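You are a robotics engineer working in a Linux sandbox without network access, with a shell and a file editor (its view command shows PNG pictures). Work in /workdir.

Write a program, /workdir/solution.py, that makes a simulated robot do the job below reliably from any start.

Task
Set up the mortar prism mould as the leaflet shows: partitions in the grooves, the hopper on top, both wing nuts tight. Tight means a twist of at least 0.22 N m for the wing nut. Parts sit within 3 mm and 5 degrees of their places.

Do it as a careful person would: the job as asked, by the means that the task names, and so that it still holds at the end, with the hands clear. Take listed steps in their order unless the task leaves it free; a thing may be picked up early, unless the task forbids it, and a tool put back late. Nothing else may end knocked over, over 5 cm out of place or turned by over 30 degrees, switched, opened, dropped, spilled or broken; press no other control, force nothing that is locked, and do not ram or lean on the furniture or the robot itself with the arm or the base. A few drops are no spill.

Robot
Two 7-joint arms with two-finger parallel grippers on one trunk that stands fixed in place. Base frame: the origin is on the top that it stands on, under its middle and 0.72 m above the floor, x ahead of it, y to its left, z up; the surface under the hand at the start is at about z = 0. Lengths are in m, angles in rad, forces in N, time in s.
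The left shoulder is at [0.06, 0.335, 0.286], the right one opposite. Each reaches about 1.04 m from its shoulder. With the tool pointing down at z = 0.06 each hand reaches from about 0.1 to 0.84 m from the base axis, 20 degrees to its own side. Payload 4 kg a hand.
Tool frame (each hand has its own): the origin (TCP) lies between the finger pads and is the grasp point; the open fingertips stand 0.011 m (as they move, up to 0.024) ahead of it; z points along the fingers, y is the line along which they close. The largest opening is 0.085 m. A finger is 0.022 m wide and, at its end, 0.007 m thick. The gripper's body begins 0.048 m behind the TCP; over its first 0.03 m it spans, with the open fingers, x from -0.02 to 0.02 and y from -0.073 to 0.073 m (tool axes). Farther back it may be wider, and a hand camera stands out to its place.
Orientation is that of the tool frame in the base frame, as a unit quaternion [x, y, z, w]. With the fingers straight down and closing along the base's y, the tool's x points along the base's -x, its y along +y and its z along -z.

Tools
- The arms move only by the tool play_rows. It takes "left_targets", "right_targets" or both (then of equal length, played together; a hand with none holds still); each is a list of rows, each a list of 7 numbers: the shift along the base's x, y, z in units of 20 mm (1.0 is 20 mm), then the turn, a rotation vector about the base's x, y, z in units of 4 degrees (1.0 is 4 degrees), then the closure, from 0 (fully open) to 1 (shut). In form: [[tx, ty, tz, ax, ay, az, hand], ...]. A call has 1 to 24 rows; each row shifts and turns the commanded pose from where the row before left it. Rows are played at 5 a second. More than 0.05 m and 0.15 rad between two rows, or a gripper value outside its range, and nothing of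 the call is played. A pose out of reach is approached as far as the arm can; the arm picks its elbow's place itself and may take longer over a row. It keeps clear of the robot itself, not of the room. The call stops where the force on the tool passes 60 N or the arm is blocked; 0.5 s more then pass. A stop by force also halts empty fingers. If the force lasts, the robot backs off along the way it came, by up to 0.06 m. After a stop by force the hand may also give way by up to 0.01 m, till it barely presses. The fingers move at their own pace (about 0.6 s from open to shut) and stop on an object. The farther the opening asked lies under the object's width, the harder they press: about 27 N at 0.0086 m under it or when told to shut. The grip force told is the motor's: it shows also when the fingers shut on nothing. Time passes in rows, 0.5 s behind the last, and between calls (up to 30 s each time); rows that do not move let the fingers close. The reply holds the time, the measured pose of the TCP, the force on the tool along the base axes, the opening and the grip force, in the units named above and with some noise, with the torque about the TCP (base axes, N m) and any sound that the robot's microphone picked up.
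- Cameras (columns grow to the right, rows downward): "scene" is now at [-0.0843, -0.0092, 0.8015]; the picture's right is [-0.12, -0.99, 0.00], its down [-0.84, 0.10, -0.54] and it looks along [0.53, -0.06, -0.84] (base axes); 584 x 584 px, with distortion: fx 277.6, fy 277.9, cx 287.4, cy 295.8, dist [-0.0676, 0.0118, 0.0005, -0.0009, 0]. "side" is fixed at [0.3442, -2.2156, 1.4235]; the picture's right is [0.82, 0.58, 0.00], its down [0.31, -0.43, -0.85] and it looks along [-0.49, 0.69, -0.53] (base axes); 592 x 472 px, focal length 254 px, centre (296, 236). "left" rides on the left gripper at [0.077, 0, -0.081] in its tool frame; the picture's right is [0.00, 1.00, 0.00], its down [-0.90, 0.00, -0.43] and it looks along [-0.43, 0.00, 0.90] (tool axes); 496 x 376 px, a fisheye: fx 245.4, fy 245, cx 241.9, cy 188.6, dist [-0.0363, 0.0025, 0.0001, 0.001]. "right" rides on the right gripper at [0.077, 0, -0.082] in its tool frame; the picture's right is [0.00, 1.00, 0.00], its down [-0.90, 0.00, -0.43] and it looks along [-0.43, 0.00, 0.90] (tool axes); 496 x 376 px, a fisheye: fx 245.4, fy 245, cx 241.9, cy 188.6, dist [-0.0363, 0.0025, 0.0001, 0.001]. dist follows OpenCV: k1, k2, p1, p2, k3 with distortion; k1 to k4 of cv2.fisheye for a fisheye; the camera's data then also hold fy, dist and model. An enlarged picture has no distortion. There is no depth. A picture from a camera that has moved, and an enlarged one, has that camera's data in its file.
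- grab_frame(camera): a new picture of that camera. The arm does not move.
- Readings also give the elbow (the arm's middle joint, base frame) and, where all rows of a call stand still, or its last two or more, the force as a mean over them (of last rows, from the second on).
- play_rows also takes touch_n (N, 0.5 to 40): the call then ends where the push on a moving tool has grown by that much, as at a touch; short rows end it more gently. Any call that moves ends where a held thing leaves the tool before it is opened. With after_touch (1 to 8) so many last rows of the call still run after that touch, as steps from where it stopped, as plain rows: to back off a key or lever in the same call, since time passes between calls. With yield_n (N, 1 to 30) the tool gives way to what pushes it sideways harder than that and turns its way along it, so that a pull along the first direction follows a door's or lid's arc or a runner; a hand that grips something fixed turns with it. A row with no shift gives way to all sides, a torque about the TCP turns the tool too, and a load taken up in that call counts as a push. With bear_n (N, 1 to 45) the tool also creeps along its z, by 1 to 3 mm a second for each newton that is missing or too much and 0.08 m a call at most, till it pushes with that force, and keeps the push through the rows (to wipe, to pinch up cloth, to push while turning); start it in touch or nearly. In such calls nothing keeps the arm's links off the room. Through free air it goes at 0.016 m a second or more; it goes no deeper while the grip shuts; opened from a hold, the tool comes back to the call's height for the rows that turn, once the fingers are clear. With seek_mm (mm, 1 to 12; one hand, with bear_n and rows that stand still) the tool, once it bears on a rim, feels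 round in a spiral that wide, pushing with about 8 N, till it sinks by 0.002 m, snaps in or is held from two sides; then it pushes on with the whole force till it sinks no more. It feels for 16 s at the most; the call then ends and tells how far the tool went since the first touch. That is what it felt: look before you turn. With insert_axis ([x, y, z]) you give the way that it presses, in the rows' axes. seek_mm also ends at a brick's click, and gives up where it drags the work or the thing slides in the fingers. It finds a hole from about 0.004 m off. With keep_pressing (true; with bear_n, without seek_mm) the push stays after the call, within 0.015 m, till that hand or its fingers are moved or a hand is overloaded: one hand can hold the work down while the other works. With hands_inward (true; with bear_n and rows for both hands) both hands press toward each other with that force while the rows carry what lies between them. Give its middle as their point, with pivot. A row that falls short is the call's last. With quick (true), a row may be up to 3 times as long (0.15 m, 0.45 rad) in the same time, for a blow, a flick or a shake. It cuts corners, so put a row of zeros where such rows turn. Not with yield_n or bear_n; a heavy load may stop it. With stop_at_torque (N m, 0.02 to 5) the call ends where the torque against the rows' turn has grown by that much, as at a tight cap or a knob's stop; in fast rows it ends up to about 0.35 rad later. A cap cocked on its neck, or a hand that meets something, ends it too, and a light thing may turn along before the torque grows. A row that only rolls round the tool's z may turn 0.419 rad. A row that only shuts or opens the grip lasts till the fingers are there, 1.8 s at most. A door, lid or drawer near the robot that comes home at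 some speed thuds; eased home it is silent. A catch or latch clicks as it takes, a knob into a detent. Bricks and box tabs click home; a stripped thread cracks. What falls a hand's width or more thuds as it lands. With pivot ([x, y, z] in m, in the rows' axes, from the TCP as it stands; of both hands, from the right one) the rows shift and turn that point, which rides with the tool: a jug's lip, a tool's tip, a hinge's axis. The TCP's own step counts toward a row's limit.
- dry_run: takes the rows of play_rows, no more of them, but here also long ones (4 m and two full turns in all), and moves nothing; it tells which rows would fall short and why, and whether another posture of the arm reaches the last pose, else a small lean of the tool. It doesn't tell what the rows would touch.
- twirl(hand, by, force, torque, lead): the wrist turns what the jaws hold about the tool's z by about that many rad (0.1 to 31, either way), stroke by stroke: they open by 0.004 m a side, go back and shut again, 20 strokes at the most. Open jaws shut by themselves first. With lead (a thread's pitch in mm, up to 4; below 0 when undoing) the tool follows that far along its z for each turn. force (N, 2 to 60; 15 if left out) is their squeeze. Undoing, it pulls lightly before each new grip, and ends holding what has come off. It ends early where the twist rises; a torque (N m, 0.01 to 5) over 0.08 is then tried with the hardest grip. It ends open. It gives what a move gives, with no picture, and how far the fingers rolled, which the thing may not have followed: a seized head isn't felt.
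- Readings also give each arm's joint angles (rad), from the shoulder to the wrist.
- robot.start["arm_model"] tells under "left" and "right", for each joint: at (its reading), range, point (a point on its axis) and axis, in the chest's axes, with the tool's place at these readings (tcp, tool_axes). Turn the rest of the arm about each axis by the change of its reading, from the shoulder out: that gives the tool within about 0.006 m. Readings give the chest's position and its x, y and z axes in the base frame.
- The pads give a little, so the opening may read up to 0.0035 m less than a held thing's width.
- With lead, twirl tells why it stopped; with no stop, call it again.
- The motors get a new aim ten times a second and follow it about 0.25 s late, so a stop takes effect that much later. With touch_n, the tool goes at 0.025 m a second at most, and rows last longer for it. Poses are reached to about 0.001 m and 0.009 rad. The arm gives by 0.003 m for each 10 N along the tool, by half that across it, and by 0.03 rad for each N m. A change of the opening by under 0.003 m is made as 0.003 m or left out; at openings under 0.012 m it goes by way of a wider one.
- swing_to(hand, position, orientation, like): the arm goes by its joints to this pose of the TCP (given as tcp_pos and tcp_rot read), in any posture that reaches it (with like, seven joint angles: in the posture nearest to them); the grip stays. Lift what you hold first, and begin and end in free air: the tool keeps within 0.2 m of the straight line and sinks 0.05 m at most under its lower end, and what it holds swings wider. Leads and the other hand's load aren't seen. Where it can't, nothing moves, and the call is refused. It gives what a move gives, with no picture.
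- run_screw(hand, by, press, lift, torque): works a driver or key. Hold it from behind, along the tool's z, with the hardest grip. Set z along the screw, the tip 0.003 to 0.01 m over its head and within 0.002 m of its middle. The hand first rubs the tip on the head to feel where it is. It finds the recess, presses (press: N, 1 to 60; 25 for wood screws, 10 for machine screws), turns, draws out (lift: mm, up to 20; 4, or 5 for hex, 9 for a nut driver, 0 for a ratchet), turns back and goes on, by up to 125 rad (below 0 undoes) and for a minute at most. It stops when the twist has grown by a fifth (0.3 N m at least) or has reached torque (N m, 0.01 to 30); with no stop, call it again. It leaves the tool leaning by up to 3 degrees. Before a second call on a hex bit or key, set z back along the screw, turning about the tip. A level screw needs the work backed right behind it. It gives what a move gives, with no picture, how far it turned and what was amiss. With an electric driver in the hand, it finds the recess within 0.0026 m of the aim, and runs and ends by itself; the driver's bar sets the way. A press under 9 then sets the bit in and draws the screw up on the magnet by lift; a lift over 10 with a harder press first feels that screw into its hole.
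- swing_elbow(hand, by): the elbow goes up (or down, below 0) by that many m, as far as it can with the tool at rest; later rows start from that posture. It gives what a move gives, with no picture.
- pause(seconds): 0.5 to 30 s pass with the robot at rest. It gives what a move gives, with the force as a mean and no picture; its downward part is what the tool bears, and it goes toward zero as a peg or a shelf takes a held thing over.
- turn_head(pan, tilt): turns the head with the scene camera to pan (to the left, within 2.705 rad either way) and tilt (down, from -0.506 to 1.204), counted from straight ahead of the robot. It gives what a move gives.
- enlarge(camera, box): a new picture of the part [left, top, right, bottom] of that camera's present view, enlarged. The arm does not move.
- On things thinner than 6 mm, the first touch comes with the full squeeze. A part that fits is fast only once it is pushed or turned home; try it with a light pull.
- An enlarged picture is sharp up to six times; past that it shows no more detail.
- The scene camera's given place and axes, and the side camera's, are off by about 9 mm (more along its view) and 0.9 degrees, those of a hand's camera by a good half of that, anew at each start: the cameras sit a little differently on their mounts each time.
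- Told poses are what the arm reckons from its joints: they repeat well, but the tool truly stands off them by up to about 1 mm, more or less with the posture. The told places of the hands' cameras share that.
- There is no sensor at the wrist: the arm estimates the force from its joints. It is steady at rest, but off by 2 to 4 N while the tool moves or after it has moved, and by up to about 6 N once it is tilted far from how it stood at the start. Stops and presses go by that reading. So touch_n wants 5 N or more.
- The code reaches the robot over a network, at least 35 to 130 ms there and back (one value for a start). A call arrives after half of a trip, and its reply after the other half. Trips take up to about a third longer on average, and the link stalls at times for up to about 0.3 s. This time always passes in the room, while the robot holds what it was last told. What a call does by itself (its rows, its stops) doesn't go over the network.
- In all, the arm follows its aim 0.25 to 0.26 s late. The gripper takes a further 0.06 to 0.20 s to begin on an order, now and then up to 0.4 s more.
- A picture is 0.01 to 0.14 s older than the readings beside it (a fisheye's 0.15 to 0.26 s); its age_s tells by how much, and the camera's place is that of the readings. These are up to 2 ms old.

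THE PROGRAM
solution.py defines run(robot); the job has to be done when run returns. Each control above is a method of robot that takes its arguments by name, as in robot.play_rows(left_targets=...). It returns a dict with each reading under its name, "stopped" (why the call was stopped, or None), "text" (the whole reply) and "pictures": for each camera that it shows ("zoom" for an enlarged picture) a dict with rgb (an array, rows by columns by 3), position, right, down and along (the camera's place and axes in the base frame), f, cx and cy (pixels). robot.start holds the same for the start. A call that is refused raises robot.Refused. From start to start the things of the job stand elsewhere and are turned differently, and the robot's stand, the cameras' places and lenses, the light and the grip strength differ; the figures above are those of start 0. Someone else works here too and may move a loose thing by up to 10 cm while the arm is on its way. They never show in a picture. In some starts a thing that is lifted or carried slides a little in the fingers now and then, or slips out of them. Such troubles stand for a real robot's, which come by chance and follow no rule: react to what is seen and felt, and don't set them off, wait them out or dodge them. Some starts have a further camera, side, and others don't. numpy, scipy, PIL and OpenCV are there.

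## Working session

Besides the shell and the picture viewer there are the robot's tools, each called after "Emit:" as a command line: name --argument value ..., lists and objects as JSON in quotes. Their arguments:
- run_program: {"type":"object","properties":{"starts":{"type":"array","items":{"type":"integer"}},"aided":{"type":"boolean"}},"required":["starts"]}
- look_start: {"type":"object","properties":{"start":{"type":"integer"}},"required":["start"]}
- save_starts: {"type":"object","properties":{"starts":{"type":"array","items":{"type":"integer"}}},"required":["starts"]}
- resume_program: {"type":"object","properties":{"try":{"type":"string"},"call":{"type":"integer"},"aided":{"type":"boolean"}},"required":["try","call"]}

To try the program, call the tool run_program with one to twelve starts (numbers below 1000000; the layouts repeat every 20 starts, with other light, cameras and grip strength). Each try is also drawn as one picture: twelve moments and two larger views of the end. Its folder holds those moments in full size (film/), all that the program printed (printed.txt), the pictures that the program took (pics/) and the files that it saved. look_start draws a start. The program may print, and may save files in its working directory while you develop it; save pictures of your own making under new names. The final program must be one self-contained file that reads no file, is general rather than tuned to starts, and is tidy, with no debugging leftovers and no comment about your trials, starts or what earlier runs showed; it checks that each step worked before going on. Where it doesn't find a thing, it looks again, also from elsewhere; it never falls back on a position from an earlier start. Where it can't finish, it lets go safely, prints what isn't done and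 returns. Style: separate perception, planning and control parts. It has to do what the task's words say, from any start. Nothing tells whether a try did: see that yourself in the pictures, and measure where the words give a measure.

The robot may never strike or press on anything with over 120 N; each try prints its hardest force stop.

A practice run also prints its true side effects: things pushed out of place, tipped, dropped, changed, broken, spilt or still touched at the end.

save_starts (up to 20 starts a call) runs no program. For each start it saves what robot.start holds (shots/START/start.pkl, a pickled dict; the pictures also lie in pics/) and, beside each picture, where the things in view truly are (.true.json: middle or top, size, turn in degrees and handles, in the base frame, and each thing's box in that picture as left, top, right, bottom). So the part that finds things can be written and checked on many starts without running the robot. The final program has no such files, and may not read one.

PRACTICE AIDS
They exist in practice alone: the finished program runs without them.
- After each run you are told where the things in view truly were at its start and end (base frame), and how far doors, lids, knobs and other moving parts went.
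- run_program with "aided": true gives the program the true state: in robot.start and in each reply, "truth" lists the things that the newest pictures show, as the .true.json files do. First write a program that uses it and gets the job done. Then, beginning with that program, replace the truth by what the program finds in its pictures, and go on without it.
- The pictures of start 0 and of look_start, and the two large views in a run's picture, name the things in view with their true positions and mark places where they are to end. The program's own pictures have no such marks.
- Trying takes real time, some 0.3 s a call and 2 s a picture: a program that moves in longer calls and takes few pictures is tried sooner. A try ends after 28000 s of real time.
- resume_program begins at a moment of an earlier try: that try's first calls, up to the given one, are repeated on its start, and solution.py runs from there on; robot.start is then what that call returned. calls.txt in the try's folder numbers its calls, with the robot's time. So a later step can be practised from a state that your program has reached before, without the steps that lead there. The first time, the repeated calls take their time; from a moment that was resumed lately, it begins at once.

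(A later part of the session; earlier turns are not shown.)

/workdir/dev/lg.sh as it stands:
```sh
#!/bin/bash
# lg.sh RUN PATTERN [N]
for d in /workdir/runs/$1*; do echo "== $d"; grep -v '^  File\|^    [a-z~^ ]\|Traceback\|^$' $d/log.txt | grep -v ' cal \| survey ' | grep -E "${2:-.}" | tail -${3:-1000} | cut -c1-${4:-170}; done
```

```bash
cd /workdir/dev; cat src/c_gripper.py src/q_route.py src/p_kin.py; cat vw.py t8.py
```

```text
# ======================================================================
# The gripper, in its tool frame
# ======================================================================

FULL_OPENING = 0.085
PAD_LENGTH, PAD_HALF_WIDTH, PAD_THICKNESS = 0.0375, 0.011, 0.0075


def finger_joints(opening):
    """(y, z) of the joints of one finger's linkage: inner, pad, outer, elbow and drive."""
    inner, drive = np.array([0.0132, -0.0775]), np.array([0.0306, -0.0835])
    lean = np.arcsin((opening / 2 + PAD_THICKNESS - inner[0]) / 0.0575)
    pad = inner + 0.0575 * np.array([np.sin(lean), np.cos(lean)])
    swing = 0.570 - lean
    elbow = drive + 0.0318 * np.array([np.cos(swing), np.sin(swing)])
    return inner, pad, pad + (0.018, -0.0065), elbow, drive


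def tip_ahead(opening):
    """How far the fingertips stand ahead of the TCP."""
    return finger_joints(opening)[1][1] + 0.0445


def gripper_solids(opening):
    """The fingers and the palm, as they hide things from the hand's camera."""
    inner, pad, outer, elbow, drive = finger_joints(opening)
    tip, near = tip_ahead(opening), opening / 2

    def link(a, b, half_width):
        length = np.linalg.norm(b - a) / 2 + 0.007
        slope = turn(X, np.arctan2(b[1] - a[1], b[0] - a[0]))
        return box(-half_width, half_width, -length, length, -0.007, 0.007).at(shift(0, *(a + b) / 2) @ slope)

    finger = union([box(-PAD_HALF_WIDTH, PAD_HALF_WIDTH, near, near + PAD_THICKNESS, tip - PAD_LENGTH, tip),
                    box(-0.011, 0.011, near, near + 0.014, pad[1], tip - 0.015),
                    link(inner, pad, 0.0195), link(pad, outer, 0.0135),
                    link(outer, elbow, 0.0135), link(elbow, drive, 0.0135)])
    return finger + finger.at(turn(Z, np.pi)) + box(-0.0375, 0.0375, -0.043, 0.043, -0.14, -0.066)


class Spheres:
    """A moving body as a cloud of spheres, for clearance checks."""

    def __init__(self, centres=(), radii=()):
        self.centres = np.array(centres, float).reshape(-1, 3)
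        self.radii = np.zeros(len(self.centres)) + radii

    def __add__(self, other):
        return Spheres(np.vstack([self.centres, other.centres]), np.concatenate([self.radii, other.radii]))

    def at(self, T):
        return Spheres(apply(T, self.centres), self.radii)


def lattice(xs, ys, zs):
    return np.array(list(itertools.product(xs, ys, zs)))


@functools.lru_cache(maxsize=256)
def gripper_spheres(opening):
    """The whole hand: fingers, palm and camera."""
    inner, pad, outer, elbow, drive = finger_joints(opening)
    tip, near, r = tip_ahead(opening), opening / 2, PAD_THICKNESS / 2

    def link(a, b, half_width, n):
        xs = np.linspace(0.007 - half_width, half_width - 0.007, 2 + (half_width > 0.015))
        return Spheres([(x, y, z) for y, z in np.linspace(a, b, n) for x in xs], 0.0072)

    finger = (Spheres(lattice(np.linspace(-0.0075, 0.0075, 4), [near + r], tip - np.linspace(r, 0.034, 6)), r)
              + Spheres(lattice([-0.011, 0, 0.011], [near, near + PAD_THICKNESS], [tip]), 0.0)
              + link((near + 0.007, tip - 0.022), pad, 0.012, 3) + link(inner, pad, 0.0195, 5)
              + link(outer, elbow, 0.0135, 5) + link(elbow, drive, 0.0135, 3))
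    palm = (Spheres(lattice([-0.02, 0.02], [-0.025, 0, 0.025], [-0.083]), 0.02)
            + Spheres(lattice([0], [0], [-0.105, -0.13]), 0.043))
    camera = (Spheres(lattice([0.055, 0.08], [-0.015, 0.015], [-0.095]), 0.02)
              + Spheres(lattice([0.058], [-0.026, 0, 0.026], [-0.153]), 0.026)
              + Spheres(lattice([-0.04], [0], [-0.115]), 0.022))
    return finger + finger.at(turn(Z, np.pi)) + palm + camera


def covering_spheres(solids, step=0.02):
    """Spheres that roughly cover the solids."""
    cover = Spheres()
    for T, half in zip(solids.poses, solids.halves):
        counts = np.ceil(2 * half / step).astype(int)
        ticks = [(np.arange(n) + 0.5) * 2 * h / n - h for h, n in zip(half, counts)]
        cover += Spheres(apply(T, lattice(*ticks)), np.linalg.norm(half / counts))
    return cover


JOINT_MARGIN = 0.12
LINK_CLEARANCE = 0.015
TRAVEL_CLEARANCE = 0.012
TRUNK = box(-0.16, 0.05, -0.05, 0.05, 0, 0.9)


def least_gap(solids, centres, radii):
    """For each row of sphere centres, the least distance of its spheres to the solids."""
    middle = (centres.min(axis=1) + centres.max(axis=1)) / 2
    extent = (np.linalg.norm(centres - middle[:, None], axis=2) + radii).max(axis=1)
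    near = solids.gaps(middle) < extent + 0.05
    least = np.full(len(centres), 0.05)
    for i in np.flatnonzero(near.any(axis=1)):
        rows = near[i]
        gaps = solids.only([i]).gaps(centres[rows].reshape(-1, 3)).reshape(rows.sum(), -1) - radii
        least[rows] = np.minimum(least[rows], gaps.min(axis=1))
    return least


def carried(body, poses):
    """The body's sphere centres at each of the poses."""
    poses = np.asarray(poses)
    return body.centres @ poses[:, :3, :3].transpose(0, 2, 1) + poses[:, None, :3, 3]


def body_gap(solids, body, poses):
    return least_gap(solids, carried(body, poses), body.radii)


def sphere_gap(centres, radii, others, other_radii):
    between = np.linalg.norm(centres[:, :, None] - others[..., None, :, :], axis=3)
    return (between - radii[:, None] - other_radii).min(axis=(1, 2))


def link_spheres(kinematics, q):
    """Sphere centres along upper arm, forearm and wrist for rows of joint angles, and their radii."""
    tools, points, _ = kinematics.forward(q)
    shoulder, elbow, wrist, flange = points[:, 1], points[:, 3], points[:, 5], points[:, 6]
    chain = [shoulder + s * (elbow - shoulder) for s in np.linspace(0.3, 1, 7)]
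    chain += [elbow + s * (wrist - elbow) for s in np.linspace(0.2, 1, 7)]
    chain += [wrist + s * (flange - wrist) for s in np.linspace(0.3, 0.95, 4)]
    radii = [0.052] * 5 + [0.06, 0.072, 0.058] + [0.05] * 5 + [0.058] + [0.048] * 4
    return np.stack(chain, axis=1), np.array(radii), tools


def straight(A, B, extra_turn=0.0, step=0.04, turn_step=0.13):
    """Tool poses from A to B; the roll about the tool's z is changed by extra_turn."""
    axis = np.cross(A[:3, 2], B[:3, 2])
    lean = unit(axis) * np.arctan2(np.linalg.norm(axis), A[:3, 2] @ B[:3, 2])
    rest = (Rotation.from_rotvec(lean).as_matrix() @ A[:3, :3]).T @ B[:3, :3]
    roll = np.arctan2(rest[1, 0], rest[0, 0]) + extra_turn
    if distance(A, B) < 1e-4 and np.linalg.norm(lean) < 1e-3:
        turn_step *= 2.5
    n = int(np.ceil(max(distance(A, B) / step, np.hypot(roll, np.linalg.norm(lean)) / turn_step, 1e-3)))
    shares = np.arange(1, n + 1)[:, None] / n
    poses = np.tile(np.eye(4), (n, 1, 1))
    poses[:, :3, 3] = A[:3, 3] + shares * (B[:3, 3] - A[:3, 3])
    poses[:, :3, :3] = (Rotation.from_rotvec(shares * lean).as_matrix() @ A[:3, :3]
                        @ Rotation.from_rotvec(shares * roll * Z).as_matrix())
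    return list(poses)


def through(poses, step=0.04):
    return [T for A, B in zip(poses, poses[1:]) for T in straight(A, B, step=step)]


class Route:
    """Tool poses to follow, with at most one swing by the joints between two stretches."""

    def __init__(self, before, swing=None, after=()):
        self.before, self.swing, self.after = list(before), swing, list(after)

    def __len__(self):
        return len(self.before) + len(self.after) + 20 * bool(self.swing)


class Router:
    """Finds postures and routes for one arm among fixed solids and the other arm."""

    def __init__(self, kinematics, solids, other_arm, body):
        self.kinematics, self.other_arm, self.body = kinematics, other_arm, body
        x, y, z = kinematics.shoulder
        self.inward = -np.sign(y)
        self.column = cylinder(x, y, 0.05, 0, z + 0.06)
        self.solids = solids + TRUNK + cylinder(x, -y, 0.052, 0, z + 0.06)

    def link_gap(self, q):
        """How far the arm's links are from everything, and the hand from the robot itself."""
        centres, radii, tools = link_spheres(self.kinematics, q)
        hand = carried(Spheres(self.body.centres[::4], self.body.radii[::4]), tools), self.body.radii[::4]
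        other = self.other_arm.centres, self.other_arm.radii
        return np.min([least_gap(self.solids, centres, radii),
                       least_gap(self.column, centres[:, 10:], radii[10:]) + 0.01,
                       sphere_gap(centres, radii, *other), sphere_gap(*hand, *other) + 0.008,
                       sphere_gap(*hand, centres[:, :7], radii[:7])], axis=0)

    def hand_gap(self, poses):
        return body_gap(self.solids + self.column, self.body, poses)

    def trace(self, q, poses):
        """The joint angles along tool poses, for each row of q, and whether the arm can follow."""
        trail, able = [], np.ones(len(q), bool)
        floor = np.minimum(JOINT_MARGIN, self.kinematics.margin(q) - 0.01)
        for T in poses:
            before = q
            q, error = self.kinematics.settle(q, T, 2)
            able &= (error < 0.002) & (self.kinematics.margin(q) > floor) & (np.abs(q - before).max(axis=1) < 0.45)
            trail.append(q)
            if not able.any():
                break
        return np.stack(trail, axis=1), able

    def postures(self, T, then=()):
        """Clear postures at T from which the tool can go on through `then`, the best first."""
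        q = self.kinematics.postures(T, np.linspace(-1.5, 1.5, 21))
        q = q[self.kinematics.margin(q) > JOINT_MARGIN + 0.04]
        if not len(q):
            return q
        trail, able = self.trace(q, [T] + through([T, *then]))
        q, trail = q[able], trail[able]
        if not len(q):
            return q
        ends = trail[:, [0, trail.shape[1] // 2, -1]]
        gap = self.link_gap(ends.reshape(-1, 7)).reshape(len(q), -1).min(axis=1)
        margin = self.kinematics.margin(trail).min(axis=1)
        elbow = self.kinematics.forward(q)[1][:, 3]
        cost = (-20 * gap - 2 * np.minimum(margin, 0.6) - 3 * elbow[:, 2] - self.inward * elbow[:, 1]
                + 0.8 * (q[:, 1] < 0) + 0.8 * (q[:, 5] < 0))
        order = np.argsort(cost)
        return q[order[gap[order] > LINK_CLEARANCE + 0.003]]

    def follows(self, q, poses, then=()):
        """The joint angles at the last pose, if the links stay clear all the way and through `then`."""
        trail, able = self.trace(q[None], poses + through([poses[-1], *then]))
        if not able[0]:
            return None
        gaps = self.link_gap(np.vstack([q, trail[0]]))
        return trail[0, len(poses) - 1] if gaps.min() > min(LINK_CLEARANCE, gaps[0] - MM) else None

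    def route(self, q, start, goal, then=(), swings=True):
        """A clear route from the present pose to the goal, or None."""
        ends = self.hand_gap([start, goal])
        if ends[1] < 0:
            return None
        limits = np.minimum(ends - MM, TRAVEL_CLEARANCE)

        def clear(poses):
            away = np.linalg.norm(np.array(poses)[:, None, :3, 3] - [start[:3, 3], goal[:3, 3]], axis=2)
            return (self.hand_gap(poses) > np.minimum((limits + 0.05 * away).min(axis=1), TRAVEL_CLEARANCE)).all()

        def raised(T, height, x=None, y=None):
            position = [T[0, 3] if x is None else x, T[1, 3] if y is None else y, max(T[2, 3], height)]
            return pose(position, T[:3, :3])

        mid_y = self.kinematics.shoulder[1] + 0.2 * self.inward
        stations = [(start, goal)] + [(raised(start, h), raised(goal, h)) for h in (0.15, 0.2, 0.3)]
        stations += [(raised(start, h, x, y), raised(goal, h, x, y))
                     for h in (0.2, 0.3) for x, y in ((0.36, None), (0.38, mid_y), (0.45, mid_y))]

        def legs(A, B):
            lift, drop = raised(start, A[2, 3]), raised(goal, B[2, 3])
            return through(distinct([start, lift, A]), 0.03), through(distinct([B, drop, goal]), 0.03)

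        def distinct(poses):
            return poses[:1] + [B for A, B in zip(poses, poses[1:]) if distance(A, B) > MM]

        for A, B in stations:
            out, back = legs(A, B)
            roll = rotation_between(A, B) @ A[:3, 2]
            for extra in (0.0, -2 * np.pi * np.sign(roll)):
                poses = out + straight(A, B, extra) + back
                if clear(poses) and self.follows(q, poses, then) is not None:
                    return Route(poses)

        arrivals = self.postures(goal, then) if swings else ()
        for A, B in stations[2:] if len(arrivals) else ():
            out, back = legs(A, B)
            first = self.follows(q, out) if out else q
            if first is None or not clear(out + [B] + back):
                continue
            trail, able = self.trace(arrivals[:12], [goal] + back[::-1] + [B])
            lasts = trail[able, -1]
            for last in lasts[np.argsort(np.arange(len(lasts)) * 0.15 + np.abs(lasts - first).max(axis=1))]:
                swing = np.linspace(first, last, 30)
                tools = self.kinematics.forward(swing)[0]
                stray = tools[:, :3, 3] - np.linspace(A[:3, 3], B[:3, 3], 30)
                gaps = self.link_gap(swing)
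                if (np.linalg.norm(stray, axis=1).max() < 0.17 and tools[:, 2, 3].min() > min(A[2, 3], B[2, 3]) - 0.04
                        and gaps.min() > min(LINK_CLEARANCE, gaps[0] - MM) and clear(tools)
                        and self.follows(last, [B] + back, then) is not None):
                    return Route(out, (B, last), back)
        return None


# ======================================================================
# Planning: the arms' kinematics, clearances and routes
# ======================================================================


class Kinematics:
    """One 7-joint arm, from the robot's own account of its joints."""

    def __init__(self, model, chest):
        self.at = np.array(model["at"])
        self.limits = np.array(model["range"])
        self.points = apply(chest, model["point"])
        self.axes = unit(np.array(model["axis"]) @ chest[:3, :3].T)
        tool = Rotation.from_matrix(np.array(model["tool_axes"]).T).as_matrix()
        self.tool = chest @ pose(model["tcp"], tool)
        upright, points, axes = (a[0] for a in self.forward(np.zeros((1, 7))))
        self.signs = np.sign(axes[:, 1] + axes[:, 2])
        self.shoulder = np.array([points[0, 0], points[0, 1], points[1, 2]])
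        self.upper = points[3, 2] - points[1, 2]
        self.fore = points[5, 2] - points[3, 2]
        self.hand = upright[2, 3] - points[5, 2]
        self.upright = upright[:3, :3]

    def forward(self, q):
        """Tool poses, joint points and joint axes for rows of joint angles."""
        n = len(q)
        R, t = np.tile(np.eye(3), (n, 1, 1)), np.zeros((n, 3))
        points, axes = np.empty((n, 7, 3)), np.empty((n, 7, 3))
        for j in range(7):
            points[:, j] = R @ self.points[j] + t
            axes[:, j] = R @ self.axes[j]
            K = np.cross(np.eye(3), self.axes[j])
            angle = (q[:, j] - self.at[j])[:, None, None]
            R = R @ (np.eye(3) + np.sin(angle) * K + (1 - np.cos(angle)) * (K @ K))
            t = points[:, j] - R @ self.points[j]
        T = np.tile(np.eye(4), (n, 1, 1))
        T[:, :3, :3] = R @ self.tool[:3, :3]
        T[:, :3, 3] = R @ self.tool[:3, 3] + t
        return T, points, axes

    def settle(self, q, T, steps=4):
        """The least change of the joints q that brings the tool to T, and the error left."""
        q = np.array(q, float)
        for step in range(steps + 1):
            now, points, axes = self.forward(q)
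            spin = Rotation.from_matrix(T[..., :3, :3] @ now[:, :3, :3].transpose(0, 2, 1))
            error = np.hstack([T[..., :3, 3] - now[:, :3, 3], spin.as_rotvec()])
            if step == steps:
                return q, np.linalg.norm(error, axis=1)
            J = np.concatenate([np.cross(axes, now[:, None, :3, 3] - points), axes], axis=2)
            gram = J.transpose(0, 2, 1) @ J + 1e-4 * np.eye(6)
            q += (J @ np.linalg.solve(gram, error[..., None]))[..., 0]

    def margin(self, q):
        """How far the joints are from their nearest limit."""
        return np.minimum(q - self.limits[:, 0], self.limits[:, 1] - q).min(axis=-1)

    def postures(self, T, swivels):
        """Joint angles that reach T with the elbow swung that far from its highest place."""
        to_wrist = T[:3, 3] - self.hand * T[:3, 2] - self.shoulder
        reach = np.linalg.norm(to_wrist)
        bend = (reach ** 2 - self.upper ** 2 - self.fore ** 2) / (2 * self.upper * self.fore)
        if abs(bend) > 0.985:
            return np.empty((0, 7))
        way = to_wrist / reach
        up = unit(Z - way[2] * way)
        along = (reach ** 2 + self.upper ** 2 - self.fore ** 2) / (2 * reach)
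        out = np.cos(swivels)[:, None] * up + np.sin(swivels)[:, None] * np.cross(way, up)
        elbow = along * way + np.sqrt(self.upper ** 2 - along ** 2) * out
        upper, fore = unit(elbow), unit(to_wrist - elbow)
        hinge = unit(np.cross(upper, fore))
        first = np.stack([np.cross(hinge, upper), hinge, upper], axis=2)
        second = np.stack([np.cross(hinge, fore), hinge, fore], axis=2)
        last = second.transpose(0, 2, 1) @ T[:3, :3] @ self.upright.T

        def angles(R, side):
            return np.stack([np.arctan2(side * R[:, 1, 2], side * R[:, 0, 2]),
                             side * np.arccos(np.clip(R[:, 2, 2], -1, 1)),
                             np.arctan2(side * R[:, 2, 1], -side * R[:, 2, 0])], axis=1)

        elbows = np.full((len(swivels), 1), np.arccos(bend))
        q = np.vstack([np.hstack([angles(first, a), elbows, angles(last, b)])
                       for a in (1, -1) for b in (1, -1)]) * self.signs
        q = q[self.margin(q) > 0]
        if not len(q):
            return q
        q, error = self.settle(q, T, 3)
        return q[(error < 0.001) & (self.margin(q) > 0)]
from dv import *
import sys
def vload(run,n):
    f=glob.glob(f'/workdir/runs/{run}/v{n:03d}_*.pkl')[0]; d=pickle.load(open(f,'rb')); d['views']=[unslim(v) for v in d.get('views') or [d['view']]]; d['view']=d['views'][0]; return d
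def fat_thing(a,b,*c): k=(BASE,*PARTS)[a]; return Thing(k,k.rests[b],*c)
def kind_of(name): return [k for k in PARTS if k.name==name][0]
def state(run,n=None):
    fs=sorted(glob.glob(f'/workdir/runs/{run}/state*.pkl')); f=[f for f in fs if n is None or int(f[-8:-4])<=n][-1]
    d=pickle.load(open(f,'rb')); sc=Scene()
    sc.room=Solids(**d['room']); sc.base=fat_thing(*d['base']); sc.things=[fat_thing(*t) for t in d['things']]; sc.spots,sc.elbow_room=d['spots']
    for s,(seat,t) in zip(sc.slots,d['slots']): s.seat,s.thing=seat,t and fat_thing(*t)
    return sc,d
def out(ims,name='a'):
    h=max(i.shape[0] for i in ims); cv2.imwrite(f'/workdir/pics/{name}.png',np.hstack([np.pad(i,((0,h-i.shape[0]),(0,0),(0,0))) for i in ims])[...,::-1])
from vw import *
prev=None; ims=[]
for run in sys.argv[1].split(','):
  for f in sorted(glob.glob(f'/workdir/runs/{run}/v*.pkl')):
    n=int(os.path.basename(f)[1:4]) if (os:=__import__('os')) else 0; d=vload(run,n)
    if 'thing' in d:
        prev=None; t=fat_thing(*d['thing'])
        if t.kind is PARTITION: r=recognise(d['view'],t,Solids(**d['others'])); print(n,'see',r and six(r.frame),r and round(r.score,2))
        continue
    if d['kind']!='partition': continue
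    vs=d['views']; cam=vs[0].camera; g=d['guess'] if prev is None else cam@prev
    if prev is None: ref=inverse(cam)@g
    t0=time.time(); fit=fit_held(vs,PARTITION,g,Solids(**d['others'])); prev=inverse(cam)@fit.pose; a,sc=fit_held_partition.dbg
    o=np.argsort(-sc); second=[i for i in o if abs(i-o[0])>4][0]
    print(n,six(inverse(ref)@prev).round(1),'%.2f'%fit.support,'first',six(inverse(ref)@inverse(cam)@a.pose)[[2,4]].round(1),'scan %.1f %.2f | %.1f %.2f'%(o[0]/4-10,sc[o[0]],second/4-10,sc[second]),'%.1fs'%(time.time()-t0))
    if str(n) in sys.argv[2:]: ims.append(np.hstack([draw(v,[(PARTITION.shape,fit.pose)],1) for v in vs]))
if ims: cv2.imwrite('/workdir/pics/a.png',np.vstack(ims)[...,::-1])
```

```bash
cd /workdir/dev; cat src/f_colour.py src/g_find.py; ls ../runs | tail -20; ./lg.sh 035 . 60
```

```text
class Colours:
    """A picture's pixels sorted by material. Colours are judged against the bench top's own."""

    def __init__(self, view):
        red, green, blue = np.moveaxis(np.log(view.smooth + 12), 2, 0)
        reddish, yellowish = red - green, green - blue
        bench = self.surely_bench(reddish + yellowish, (np.abs(reddish - yellowish) < 0.15) & (green > 4))
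        reddish, yellowish, light = (c - np.median(c[bench]) for c in (reddish, yellowish, green))
        warm = reddish + yellowish
        self.bench = (np.abs(warm) < 0.13) & (np.abs(reddish - yellowish) < 0.11) & (np.abs(light + 0.1) < 0.5)
        self.pale = (warm < -0.13) & (reddish > -0.25) & (light > -0.45)
        self.steel = (warm < -0.13) & (reddish > -0.3)
        self.red = reddish - yellowish > 0.22
        self.green = (reddish - yellowish < -0.2) & (reddish < -0.25)
        self.gold = (yellowish > 0.3) & (yellowish - reddish > 0.25) & ~self.green
        self.black = ((light < -0.8) | self.steel & (light < 0)) & ~self.green & ~self.red & ~self.gold

    @staticmethod
    def surely_bench(warmth, dull):
        """Of the dull colours that fill much of the picture, the bench top's is the warmest."""
        counts, edges = np.histogram(warmth[dull], np.arange(0.1, 0.56, 0.01))
        counts = ndimage.gaussian_filter1d(counts.astype(float), 2.5, mode="nearest")
        peaks = np.flatnonzero((counts[1:-1] > counts[:-2]) & (counts[1:-1] >= counts[2:])) + 1
        peaks = peaks[counts[peaks] > 0.25 * counts[peaks].max(initial=0)]
        bench = dull & (np.abs(warmth - (edges[peaks[-1]] if len(peaks) else 0.3)) < 0.06)
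        return bench | (bench.sum() < 50)


# ======================================================================
# Perception: finding the parts and the room
# ======================================================================


class Thing:
    """A part as it was seen. `frame` is the level frame of its rest, `ground` the height that it lies on."""

    def __init__(self, kind, rest, frame, score=0.0, ground=0.0):
        self.kind, self.rest, self.frame, self.score, self.ground = kind, rest, frame, score, ground

    @property
    def pose(self):
        return self.frame @ self.rest.lay

    @property
    def place(self):
        return self.frame[:3, 3]

    @property
    def solids(self):
        return self.rest.shape.solids.at(self.frame)

    @property
    def points(self):
        return apply(self.frame, self.rest.shape.points)

    def fitted(self, views, reach, others=None, mount=None):
        """The thing with its pose fitted to the views; its score is the share of edges seen."""
        rest, size = self.rest, np.abs(self.rest.shape.points).max()
        prior = flat_pose(*self.place[:2], self.ground + rest.height, yaw_of(self.frame))
        sigma = [2 * reach, 2 * reach, *rest.play, 2 * reach / size if rest.period else 1e-4]
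        fit = fit_shape(views, rest.shape, self.frame, sigma, reach, others, mount, prior)
        return Thing(self.kind, rest, fit.pose, fit.support * min(fit.count / 30, 1), self.ground)


def match_blob(view, kind, blob, ground=0.0):
    """The poses of a part whose silhouettes suit a mask, the best first; the score is the overlap."""
    rows, columns = np.nonzero(blob)
    centre = np.array([columns.mean(), rows.mean()])
    zoom = 30 / (np.hypot(columns - centre[0], rows - centre[1]).max() + 1)
    size, middle = (96, 96), np.array([48.0, 48.0])
    smooth = cv2.GaussianBlur(blob.astype(np.float32), (0, 0), 0.4 / min(zoom, 1))
    seen = cv2.warpAffine(smooth, np.c_[zoom * np.eye(2), middle - zoom * centre], size) > 0.5

    def trial(rest, corners, spot, yaw):
        pieces = (view.project(apply(flat_pose(*spot, yaw), corners)) - centre) * zoom + middle
        moments = cv2.moments(silhouette(pieces, size))
        off = middle - np.array([moments["m10"], moments["m01"]]) / max(moments["m00"], 1)
        drawn = silhouette(pieces + off, size) > 0
        return (drawn & seen).sum() / max((drawn | seen).sum(), 1), yaw, off

    matches = []
    for rest in kind.rests:
        corners = rest.shape.solids.corners()
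        height = ground + rest.height
        spot = view.locate(centre, height + corners[..., 2].mean())
        spot[2] = height
        coarse = [trial(rest, corners, spot, yaw) for yaw in np.arange(0, rest.period + 1e-6, 15 * DEG)[:24]]
        coarse.sort(key=lambda t: -t[0])
        rivals = [t for t in coarse if abs(wrap(t[1] - coarse[0][1], rest.period or 1)) > 0.6]
        for _, rough, off in coarse[:1] + rivals[:1]:
            near = view.locate(view.project(spot) + off / zoom, height)
            steps = np.linspace(-8, 8, 7) * DEG if rest.period else [0]
            overlap, yaw, off = max((trial(rest, corners, near, rough + s) for s in steps), key=lambda t: t[0])
            near = view.locate(view.project(near) + off / zoom, height)
            matches.append(Thing(kind, rest, flat_pose(*near, yaw), overlap, ground))
    return sorted(matches, key=lambda thing: -thing.score)


def ground_at(base, points):
    """The height of what lies under the points: the base plate or the bench."""
    return BASE_TOP * (np.abs(apply(inverse(base.frame), points)[..., :2]) < BASE_HALF).all(axis=-1)


def find_by_colour(view, kind, ground=0.0, base=None):
    """For each patch of the part's colour and about its size, the poses that suit it."""
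    rest = kind.rests[0]
    mask = (getattr(view.colours, kind.colour) & view.clear).astype(np.uint8)
    pixel = view.eye[2] / view.f[0]
    mask = cv2.morphologyEx(mask, cv2.MORPH_CLOSE, disc(int(np.clip(2 * MM / pixel, 1, 8))))
    if kind is not HOPPER:
        mask = ndimage.binary_fill_holes(mask).astype(np.uint8)
    count, labels, stats, centres = cv2.connectedComponentsWithStats(mask)
    found = []
    for i in np.flatnonzero(stats[1:, cv2.CC_STAT_AREA] >= 12) + 1:
        spot = view.locate(centres[i], rest.height)
        pixels = view.project(apply(pose(spot), rest.shape.solids.corners()))
        expected = cv2.contourArea(cv2.convexHull(np.clip(pixels, -4000, 4000).reshape(-1, 2).astype(np.float32)))
        if 0.2 < stats[i, cv2.CC_STAT_AREA] / max(expected, 1) < 1.8 and within_reach(spot):
            found.append(match_blob(view, kind, labels == i, ground_at(base, spot) if base else ground))
    return found


def within_reach(point):
    return point[0] > 0.03 and np.hypot(point[0] - 0.06, abs(point[1]) - 0.335) < 0.75


class BenchMap:
    """The bench from above: where any view shows its bare top, and where something pale stands."""

    STEP = 0.003

    def __init__(self, views):
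        xs, ys = np.arange(-0.05, 1.0, self.STEP), np.arange(-0.9, 0.9, self.STEP)
        self.cells = np.stack(np.broadcast_arrays(xs[:, None], ys[None], 0.0), axis=2)
        bench, pale, seen = np.zeros((3, len(xs), len(ys)))
        for view in views:
            layers = np.dstack([view.colours.bench, view.colours.pale, view.clear]) & view.clear[..., None]
            pixels = view.project(self.cells)
            steep = np.linalg.norm(self.cells - view.eye, axis=2) < 2.5 * view.eye[2]
            votes = (sample(layers.astype(np.float32), pixels) > 0.6) & steep[..., None]
            bench, pale, seen = bench + votes[..., 0], pale + votes[..., 1], seen + votes[..., 2]
        self.seen = seen > 0
        self.bare = self.patches((bench > 0) & (bench >= pale), 2, 0.01)
        self.plain = bench > 0.7 * seen
        self.pale, self.paleness = (pale > 0) & ~self.bare, pale / np.maximum(seen, 1)

    def patches(self, mask, radius, area):
        """The mask without its thin parts and its patches under that area."""
        mask = cv2.morphologyEx(mask.astype(np.uint8), cv2.MORPH_OPEN, disc(radius))
        count, labels, stats, _ = cv2.connectedComponentsWithStats(mask)
        return (stats[:, cv2.CC_STAT_AREA] * self.STEP ** 2 > area)[labels] & (mask > 0)

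    def boundary(self, region, beyond, bearings):
        """The straight line along which `region` best gives way to `beyond`, facing one of the bearings.

        Returns a level frame on that line, with x across it, and the ends of the stretch along its y.
        """
        rim = region & ~ndimage.binary_erosion(region, border_value=1)
        rim = self.cells[rim & (cv2.dilate(beyond.astype(np.uint8), disc(3)) > 0)][:, :2]
        bulk = self.cells[::4, ::4][region[::4, ::4]][:, :2]
        ticks, best = np.arange(-1.5, 1.5, self.STEP), (0, 0, 0)
        for bearing in bearings:
            normal = np.array([np.cos(bearing), np.sin(bearing)])
            on_line = ndimage.gaussian_filter1d(np.histogram(rim @ normal, ticks)[0].astype(float), 1.5)
            past = len(bulk) - np.roll(np.cumsum(np.histogram(bulk @ normal, ticks)[0]), -4)
            score = on_line - 0.05 * past
            best = max(best, (score.max(), bearing, ticks[score.argmax()] + self.STEP))
        frame = turn(Z, best[1]) @ shift(best[2])
        along = rim[np.abs(rim @ frame[:2, 0] - best[2]) < 0.012] @ frame[:2, 1]
        return (frame, along.min(), along.max()) if best[0] > 4 else (frame, 0.0, 0.0)

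    def pale_share(self, frame, near, far, start, end):
        """How pale the views show a rectangle of that frame."""
        x, y, _ = np.moveaxis(apply(inverse(frame), self.cells), 2, 0)
        strip = self.seen & (x > near) & (x < far) & (y > start) & (y < end)
        return self.paleness[strip].mean() if strip.sum() > 500 else 0.0

    def walls(self):
        """Walls stand where the bare top ends along a straight line, with something pale beyond."""
        walls = Solids()
        for side, paleness in ((-90, 0.8), (0, 0.6), (90, 0.8)):
            frame, start, end = self.boundary(self.bare, self.seen & ~self.bare, np.arange(side - 15, side + 15, 0.25) * DEG)
            if end - start > 0.2 and self.pale_share(frame, 0.03, 0.15, start, end) > paleness:
                walls += box(0, 1, -2, 2, -0.1, 2).at(frame)
        return walls

    def leaflets(self, walls):
        """Leaflets are large pale patches within the walls. They lean back from their feet."""
        inside = np.ones(self.pale.shape, bool)
        for frame, half in zip(walls.poses, walls.halves):
            inside &= apply(inverse(frame), self.cells)[..., 0] < -half[0] - 0.02
        labels, count = ndimage.label(self.patches(self.pale & inside, 1, 0.012))
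        leaflets = Solids()
        for sheet in (labels == i + 1 for i in range(count)):
            frame, start, end = self.boundary(sheet, self.bare, np.arange(150, 210, 0.5) * DEG)
            if frame[0, 3] > 0.2 and end - start > 0.08 and self.pale_share(frame, -0.22, -0.005, start, end) > 0.6:
                sides = start - 0.005, end + 0.005
                leaflets += (box(-0.03, 0, *sides, 0, 0.3).at(frame @ turn(Y, -LEAFLET_LEAN))
                             + box(-0.2, -0.1, *sides, 0, 0.28).at(frame))
        return leaflets

    def room(self):
        walls = self.walls()
        return walls + self.leaflets(walls)

    def elbow_room(self, known):
        """For a coarse grid of places, how far the bare top reaches round each, but for the known solids."""
        away = known.gaps(self.cells.reshape(-1, 3)).min(axis=0, initial=1).reshape(self.plain.shape)
        free = self.patches(self.plain | (away < 0.012) | self.bare & (away < 0.04), 1, 0.01)
        room = ndimage.distance_transform_edt(free, self.STEP)
        return self.cells[::7, ::7].reshape(-1, 3), room[::7, ::7].ravel()
029_start7
029_start8
030_start10
030_start11
030_start12
030_start13
030_start15
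030_start17
030_start18
030_start19
031_start2
031_start8
032_start12
032_start2
032_start5
032_start8
033_start8
034_start8
035_start5
035_start8
== /workdir/runs/035_start5
  58 p18 84s ----
  62 p19 100s  see end plate upright (0.3379 0.0978 0.0246) -0 s0.99 was [ 0.1  0.8  1.6 -1.5  0.2  0.1]
  62 p19 100s PLAN right slot pitch-35 roll-0 bite20 open30 c2.6
  67 p19 108s   grasp w=0.0139
  72 p20 114s   held [-0.5 -0.1  0.8  0.  -0.1  0.1] 0.89 232
  75 p21 116s   held [ 0.   0.7 -0.1 -0.1 -0.  -0.1] 0.9 230
  75 p21 116s   mould [ 0.5  0.1 -0.1 -0.1 -0.1 -0. ] 
  79 p21 120s    aim 3 [ 0.1 -0.2 -0.6 -0.4 -0.1 -0.1]
  80 p21 122s   lowered 0.7 [-0.   0.   0.8 -0.4 -0.2 -0.2] [ 0.4 -0.2 -7. ]
  84 p22 126s   mould [ 0.1 -0.4 -0.3 -0.1 -0.1 -0. ] 
  84 p22 126s   misfit end plate [ 0.1414 -0.4529  0.1705] 0.2
  84 p22 126s ----
  88 p23 132s  see end plate upright (0.4621 -0.0726 0.0199) -86 s0.91 was [-1.5 -1.3  6.9  1.3 -0.4 -0.2]
  88 p23 132s PLAN right slot pitch-35 roll-3 bite20 open30 c2.9
  93 p23 139s   grasp w=0.0139
  99 p24 150s   held [-0.4 -0.6 -7.6 -0.3  0.9 -0. ] 0.95 222
 102 p25 152s   held [ 0.1  0.1 -0.5 -0.2 -0.2 -0. ] 0.93 222
 102 p25 152s   mould [-0.   0.1  0.3 -0.1 -0.1  0. ] 
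 106 p25 156s    aim 3 [ 0.6  0.1  0.1 -0.2  0.2  0. ]
 107 p25 158s   lowered -0.1 [-0.1 -0.   0.1 -0.1  0.2  0. ] [-1.3 -0.9 -5.6]
 111 p26 162s   mould [-0.2 -0.1  0.3 -0.1 -0.  -0. ] 
 111 p26 162s   misfit end plate [ 0.2645  0.262  -0.3571] 0.4
 111 p26 162s ----
 117 p27 171s  see partition upright (0.4544 0.1997 0.0242) -5 s0.83 was [-1.4  1.5  2.8  1.6  0.  -0.2]
 117 p27 171s PLAN left slot pitch0 roll-2 bite20 open26 c1.4
 122 p27 178s   grasp w=0.0100
 128 p29 186s   held [ 0.9  0.4 -0.9 -0.4  1.7 -0.1] 0.9 276
 132 p31 188s   held [ 0.2 -0.1  0.6 -0.1 -0.4 -0.1] 0.87 275
 132 p31 188s   mould [ 0.6  0.  -0.   0.1  0.   0.1] 
 136 p31 193s    aim 3 [ 0.1 -0.7 -0.   0.  -0.1  0.4]
 137 p31 196s   lowered 1.2 [ 0.7  0.6  1.2 -0.  -0.2  0.5] [-1.3 -0.3 -5.2]
 141 p32 199s   mould [ 0.7  0.1 -0.1 -0.  -0.   0.2] 
 141 p32 199s   misfit partition [-0.245  -0.2695 -1.0861] 0.6
 141 p32 199s ----
 145 p33 205s  see partition upright (0.4260 0.3535 0.0211) -72 s0.83 was [-1.5 -0.1  6.   1.3  1.1  0.5]
 145 p33 205s PLAN left slot pitch0 roll-0 bite20 open26 c1.5
 150 p33 212s   grasp w=0.0100
 151 p33 214s   ! play_rows stopped in row 5 (left hand): the held thing left the tool; the commanded pose is now the measured one
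 151 p33 214s SETBACK Lost('the partition slipped out of the jaws')
    Job(robot).run()
<run_path>.Lost: the partition slipped out of the jaws
== /workdir/runs/035_start8
 147 p35 208s    aim 0 [ 0.2 -0.   0.1 -0.2 -0.1 -0.1]
 148 p35 211s   lowered 14.3 [ 1.   0.1 14.3 -0.1 -0.3  0.2] [-0.9  0.4 -3.5]
 152 p37 214s   held [  2.5   1.1   4.8  -2.  -13.7   0.4] 0.7 330
 156 p39 217s   held [ 0.5 -0.   2.   0.   0.3 -0.1] 0.71 313
 156 p39 217s   mould [ 0.2  0.1  0.6 -0.   0.1  0.4] 
 157 p39 219s    aim 0 [ 0.1  0.2  0.1 -0.3 -0.2 -0. ]
 158 p39 221s   lowered 28.0 [ 1.3  0.5 28.7 -0.2 -0.3  0.2] [-0.6  0.9 -3.2]
 162 p41 224s   held [ 0.6  0.   0.3 -0.7 -9.9  0.1] 0.68 298
 166 p43 226s   held [ 0.2 -0.4  2.5 -0.3  2.7  0.1] 0.76 291
 166 p43 226s   mould [ 0.3  0.8 -0.1 -0.1  0.1  0.3] 
 170 p43 232s    aim 3 [-0.  -0.4 -0.  -0.  -0.2 -0. ]
 171 p43 234s   lowered 23.9 [-0.4 -0.7 23.9 -0.1 -0.3  0.4] [-0.8  0.   4. ]
 175 p45 237s   held [-1.2 -0.3 -2.6 -0.4 13.6  0.2] 0.78 266
 179 p47 240s   held [ 3.  -0.2  2.  -0.2  4.1  0.3] 0.72 305
 179 p47 240s   mould [ 0.4  0.9 -0.2 -0.1  0.   0.3] 
 183 p47 245s    aim 3 [ 0.1 -0.  -1.  -0.4  0.1  0.1]
 184 p47 247s   lowered 24.2 [-0.2  1.1 24.1 -0.4  0.3  0.3] [-0.4  0.1 -0.6]
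 188 p49 250s   held [-0.9 -0.3 -3.1  0.1 14.7 -0. ] 0.69 244
 192 p51 253s   held [ -1.1  -0.1 -10.6   0.3   8.2  -0.1] 0.86 256
 192 p51 253s   mould [ 0.8  1.  -0.2 -0.2  0.1  0.1] 
 196 p51 259s    aim 3 [-0.6 -0.6  0.2 -0.2  0.2  0.2]
 197 p51 262s   lowered -2.4 [ 0.5 -0.2 -2.5 -0.1  0.1  0.2] [ 0.5 -2.9  2. ]
 201 p52 266s   mould [ 0.3  0.9  0.1 -0.3  0.1  0.2] 
 201 p52 266s   misfit partition [-0.949  0.34  -0.736] 0.9
 201 p52 266s ----
 205 p53 272s  see partition upright (0.3798 0.3739 0.0183) -28 s0.87 was [-0.5 -2.   5.3 -3.   0.5  0.4]
 209 p54 275s  see partition upright (0.3802 0.3728 0.0213) -28 s0.92 was [ 0.8 -0.7  3.1 -1.3 -1.8 -0.4]
 209 p54 275s PLAN left slot pitch-12 roll0 bite20 open26 c1.7
 214 p54 282s   grasp w=0.0100
 220 p56 290s   held [-0.6 -0.5  1.5 -0.   7.7 -0.7] 0.79 298
 224 p58 293s   held [ 0.2  0.  -4.2 -0.3  0.1 -0.2] 0.82 289
 224 p58 293s   mould [ 0.2  0.8  0.3 -0.2  0.1  0.3] 
 228 p58 298s    aim 3 [ 0.6 -0.4  0.3  0.2 -0.   0.1]
 229 p58 300s   lowered 23.0 [-0.9  0.5 23.4  0.2 -0.5  0.1] [-0.6  1.7 -1.8]
 233 p60 303s   held [  3.3   0.6   0.7   0.4 -12.7   0.3] 0.75 317
 237 p62 306s   held [-0.3 -0.4  1.1 -0.2  0.5  0. ] 0.77 320
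 237 p62 306s   mould [ 0.3  0.5  0.2 -0.1  0.1  0.2] 
 241 p62 312s    aim 3 [-0.  -0.3 -0.2  0.2 -0.2 -0.1]
 243 p62 316s   lowered 4.9 [-0.4  0.2  5.2 -0.  -0.2  0.2] [ 1.5 -0.1  0. ]
 247 p64 319s   held [-1.   0.2 -0.3  0.6  3.3  0. ] 0.67 306
 251 p66 322s   held [ 0.5 -0.4 -4.8  0.2 -2.9  0.5] 0.7 318
 251 p66 322s   mould [ 0.2  1.   0.1 -0.1  0.1  0.2] 
 252 p66 324s    aim 0 [-0.1 -0.2 -0.4  0.1 -0.1  0.1]
 253 p66 327s   lowered -0.0 [ 0.4  0.2  0.2 -0.1  0.   0.4] [-0.5  2.4  1.8]
 257 p67 330s   mould [ 0.1  0.6  0.2 -0.1  0.1  0.3] 
 257 p67 330s   misfit partition [-1.0246  0.0094 -1.118 ] 0.5
 257 p67 330s ----
 261 p68 336s  see partition upright (0.3363 0.2289 0.0245) 0 s0.82 was [-0.8 -0.   2.7 -0.8 -0.4  0.3]
 261 p68 336s PLAN left slot pitch0 roll0 bite20 open26 c1.4
 266 p68 344s   grasp w=0.0100
 272 p70 352s   held [ 1.3 -1.1 -3.6  0.9  3.3 -0.2] 0.86 306
 276 p72 354s   held [-0.1 -0.3 -0.5  0.1  0.4 -0.1] 0.81 291
 276 p72 354s   mould [ 0.3  0.7  0.3 -0.1  0.1  0.2] 
 280 p72 360s    aim 3 [-0.5 -0.3  0.1 -0.3  0.2 -0.1]
 281 p72 363s   lowered -1.4 [-0.4 -0.3 -1.2 -0.3  0.4  0.2] [-3.   2.3  2.8]
 285 p73 366s   mould [ 0.9  0.4  0.8 -0.   0.1 -0.2] 
 285 p73 366s   misfit partition [-0.9816  0.5929 -2.3101] 1.2
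 285 p73 366s SETBACK Setback('the partition does not sit right')
    Job(robot).run()
<run_path>.Setback: the partition does not sit right
```

```bash
cd /workdir/runs; for d in 02[6-9]* 03*; do [ -f $d/log.txt ] && awk -v d=$d '/ see /{k=$5" "$6; n=0} / held /{n++; if(k ~ /end plate/ && n<=2) print d, $0}' $d/log.txt; done | cut -c1-110 | tail -50; cat ../dev/dv.py
```

```text
031_start2   74 p20 122s   held [-0.   0.5 -0.  -0.   0.   0.1] 0.93 232
031_start2   77 p21 124s   held [ 0.3 -0.3  0.6 -0.   0.3  0.1] 0.84 228
031_start2  101 p24 159s   held [ 1.3 -0.1  0.3  0.4 -0.4  0. ] 0.96 234
031_start2  104 p25 161s   held [ 0.1  0.2 -0.   0.   0.  -0.1] 0.89 235
031_start8   68 p19 104s   ! play_rows stopped in row 2 (right hand): the held thing left the tool; the comman
032_start12   70 p20 115s   held [-0.8 -0.3 -0.1  0.2  0.5  0. ] 0.95 230
032_start12   73 p21 118s   held [ 0.  -0.2  0.3  0.   0.  -0.1] 0.89 229
032_start12   98 p24 158s   held [-0.  -0.6 -0.1 -0.1 -0.4 -0.1] 0.95 230
032_start12  101 p25 160s   held [-0.4 -0.   0.4  0.1  0.   0.1] 0.95 229
032_start2   74 p20 121s   held [ 0.8  0.3  0.5 -0.5 -0.2  0.3] 0.93 232
032_start2   77 p21 123s   held [ 0.2 -0.1  0.1 -0.2  0.3  0.2] 0.87 234
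032_start2  101 p24 158s   held [ 2.1  0.6  1.2 -0.1 -0.4  0.5] 0.96 231
032_start2  104 p25 160s   held [-0.2 -0.1 -0.3 -0.1  0.1  0. ] 0.88 231
032_start5   72 p20 123s   held [ 0.   0.5  0.4  0.  -0.  -0. ] 0.94 230
032_start5   75 p21 125s   held [-0.3  0.4 -0.1  0.1  0.  -0. ] 0.89 229
032_start5   97 p24 156s   held [ 0.2 -1.   0.  -0.2 -0.3 -0.1] 0.97 210
032_start5  100 p25 158s   held [-0.3  0.3 -0.2 -0.1 -0.  -0.1] 0.96 208
032_start8   72 p20 130s   held [ 0.2 -1.5 -2.5 -1.1  2.2  1.4] 0.55 224
032_start8   75 p21 132s   held [ 0.3  1.9 -1.9  1.4 -1.7 -1.4] 0.89 233
032_start8  100 p24 169s   held [ 1.9  0.8  0.2  0.3 -0.5  0.2] 0.95 231
032_start8  103 p25 171s   held [-0.1  0.2 -0.2 -0.1  0.2  0. ] 0.91 231
035_start5   72 p20 114s   held [-0.5 -0.1  0.8  0.  -0.1  0.1] 0.89 232
035_start5   75 p21 116s   held [ 0.   0.7 -0.1 -0.1 -0.  -0.1] 0.9 230
035_start5   99 p24 150s   held [-0.4 -0.6 -7.6 -0.3  0.9 -0. ] 0.95 222
035_start5  102 p25 152s   held [ 0.1  0.1 -0.5 -0.2 -0.2 -0. ] 0.93 222
035_start8   71 p20 109s   held [ 0.1  0.5 -0.4 -0.1 -0.3  0. ] 0.91 231
035_start8   74 p21 111s   held [-0.4  0.1  0.5  0.   0.   0. ] 0.91 230
035_start8  101 p24 152s   held [ 1.8  1.  -0.1  0.3 -0.5 -0.2] 0.94 228
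035_start8  104 p25 154s   held [-0.2 -0.3  0.2  0.1  0.1  0. ] 0.87 231
import glob,pickle,json,time
exec(''.join(open(f).read() for f in sorted(glob.glob('/workdir/dev/src/[a-y]_*.py'))))
from util import start,truth,save,grid
np.set_printoptions(precision=4,suppress=True,linewidth=170)
def ortho(v,T,x0,x1,y0,y1,z=0,res=0.0005,gridstep=None):
    xs=np.arange(x0,x1,res); ys=np.arange(y1,y0,-res)
    P=np.stack(np.broadcast_arrays(xs[None,:],ys[:,None],z),-1)
    im=sample(v.rgb,v.project(apply(T,P))).copy()
    if gridstep:
        for x in np.arange(np.ceil(x0/gridstep),x1/gridstep)*gridstep:
            for y in np.arange(np.ceil(y0/gridstep),y1/gridstep)*gridstep:
                cv2.circle(im,(round((x-x0)/res),round((y1-y)/res)),1 if abs(x)>1e-6 and abs(y)>1e-6 else 2,(0,255,255),-1)
    return im
def draw(v,items,k=1,others=None):
    im=cv2.resize(v.rgb,None,fx=k,fy=k,interpolation=cv2.INTER_CUBIC)
    for sh,T in items:
        p=apply(T,sh.edges(apply(inverse(T),v.eye))[:,:3])
        s=v.sees(p,sh.solids.grown(-0.3*MM).at(T)+(others or Solids()))
        for u in (v.project(p[s])+0.5)*k-0.5: cv2.circle(im,tuple(np.round(u*16).astype(int)),8,(0,255,255),-1,cv2.LINE_AA,4)
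    return im
def six(T): return np.r_[T[:3,3]*1000,Rotation.from_matrix(T[:3,:3]).as_rotvec()/DEG].round(2)
def load(run,name,mount=None,blinds=None):
    d=glob.glob(f'/workdir/runs/{run:03d}_*')[0] if isinstance(run,int) else run
    f=glob.glob(f'{d}/pics/{name:03d}_*.png')[0]
    p=json.load(open(f[:-4]+'.json')); p['rgb']=cv2.imread(f)[...,::-1].copy()
    return View(p,mount or Mount(),blinds)
def unslim(d,mounts={}):
    v=View.__new__(View); v.rgb=d['rgb']; v.height,v.width=v.rgb.shape[:2]; v.told=d['told']
    v.mount=mounts.setdefault((d['mount'],d['error'].tobytes()),Mount()); v.mount.error=d['error']
    v.blinds=Solids(*d['blinds']); v.arms=Spheres(*d['arms']); v.f=d['f']; v.centre=d['centre']; v.model=d['model']; v.dist=d['dist']
    v.smooth=cv2.GaussianBlur(v.rgb.astype(np.float32),(0,0),0.7); v.tone=np.log(v.smooth+25); return v
def survey(s):
    d=pickle.load(open(sorted(glob.glob(f'/workdir/runs/*_start{s}/survey.pkl'))[-1],'rb'))
    d['views']=[unslim(v) for v in d['views']]; return d
```

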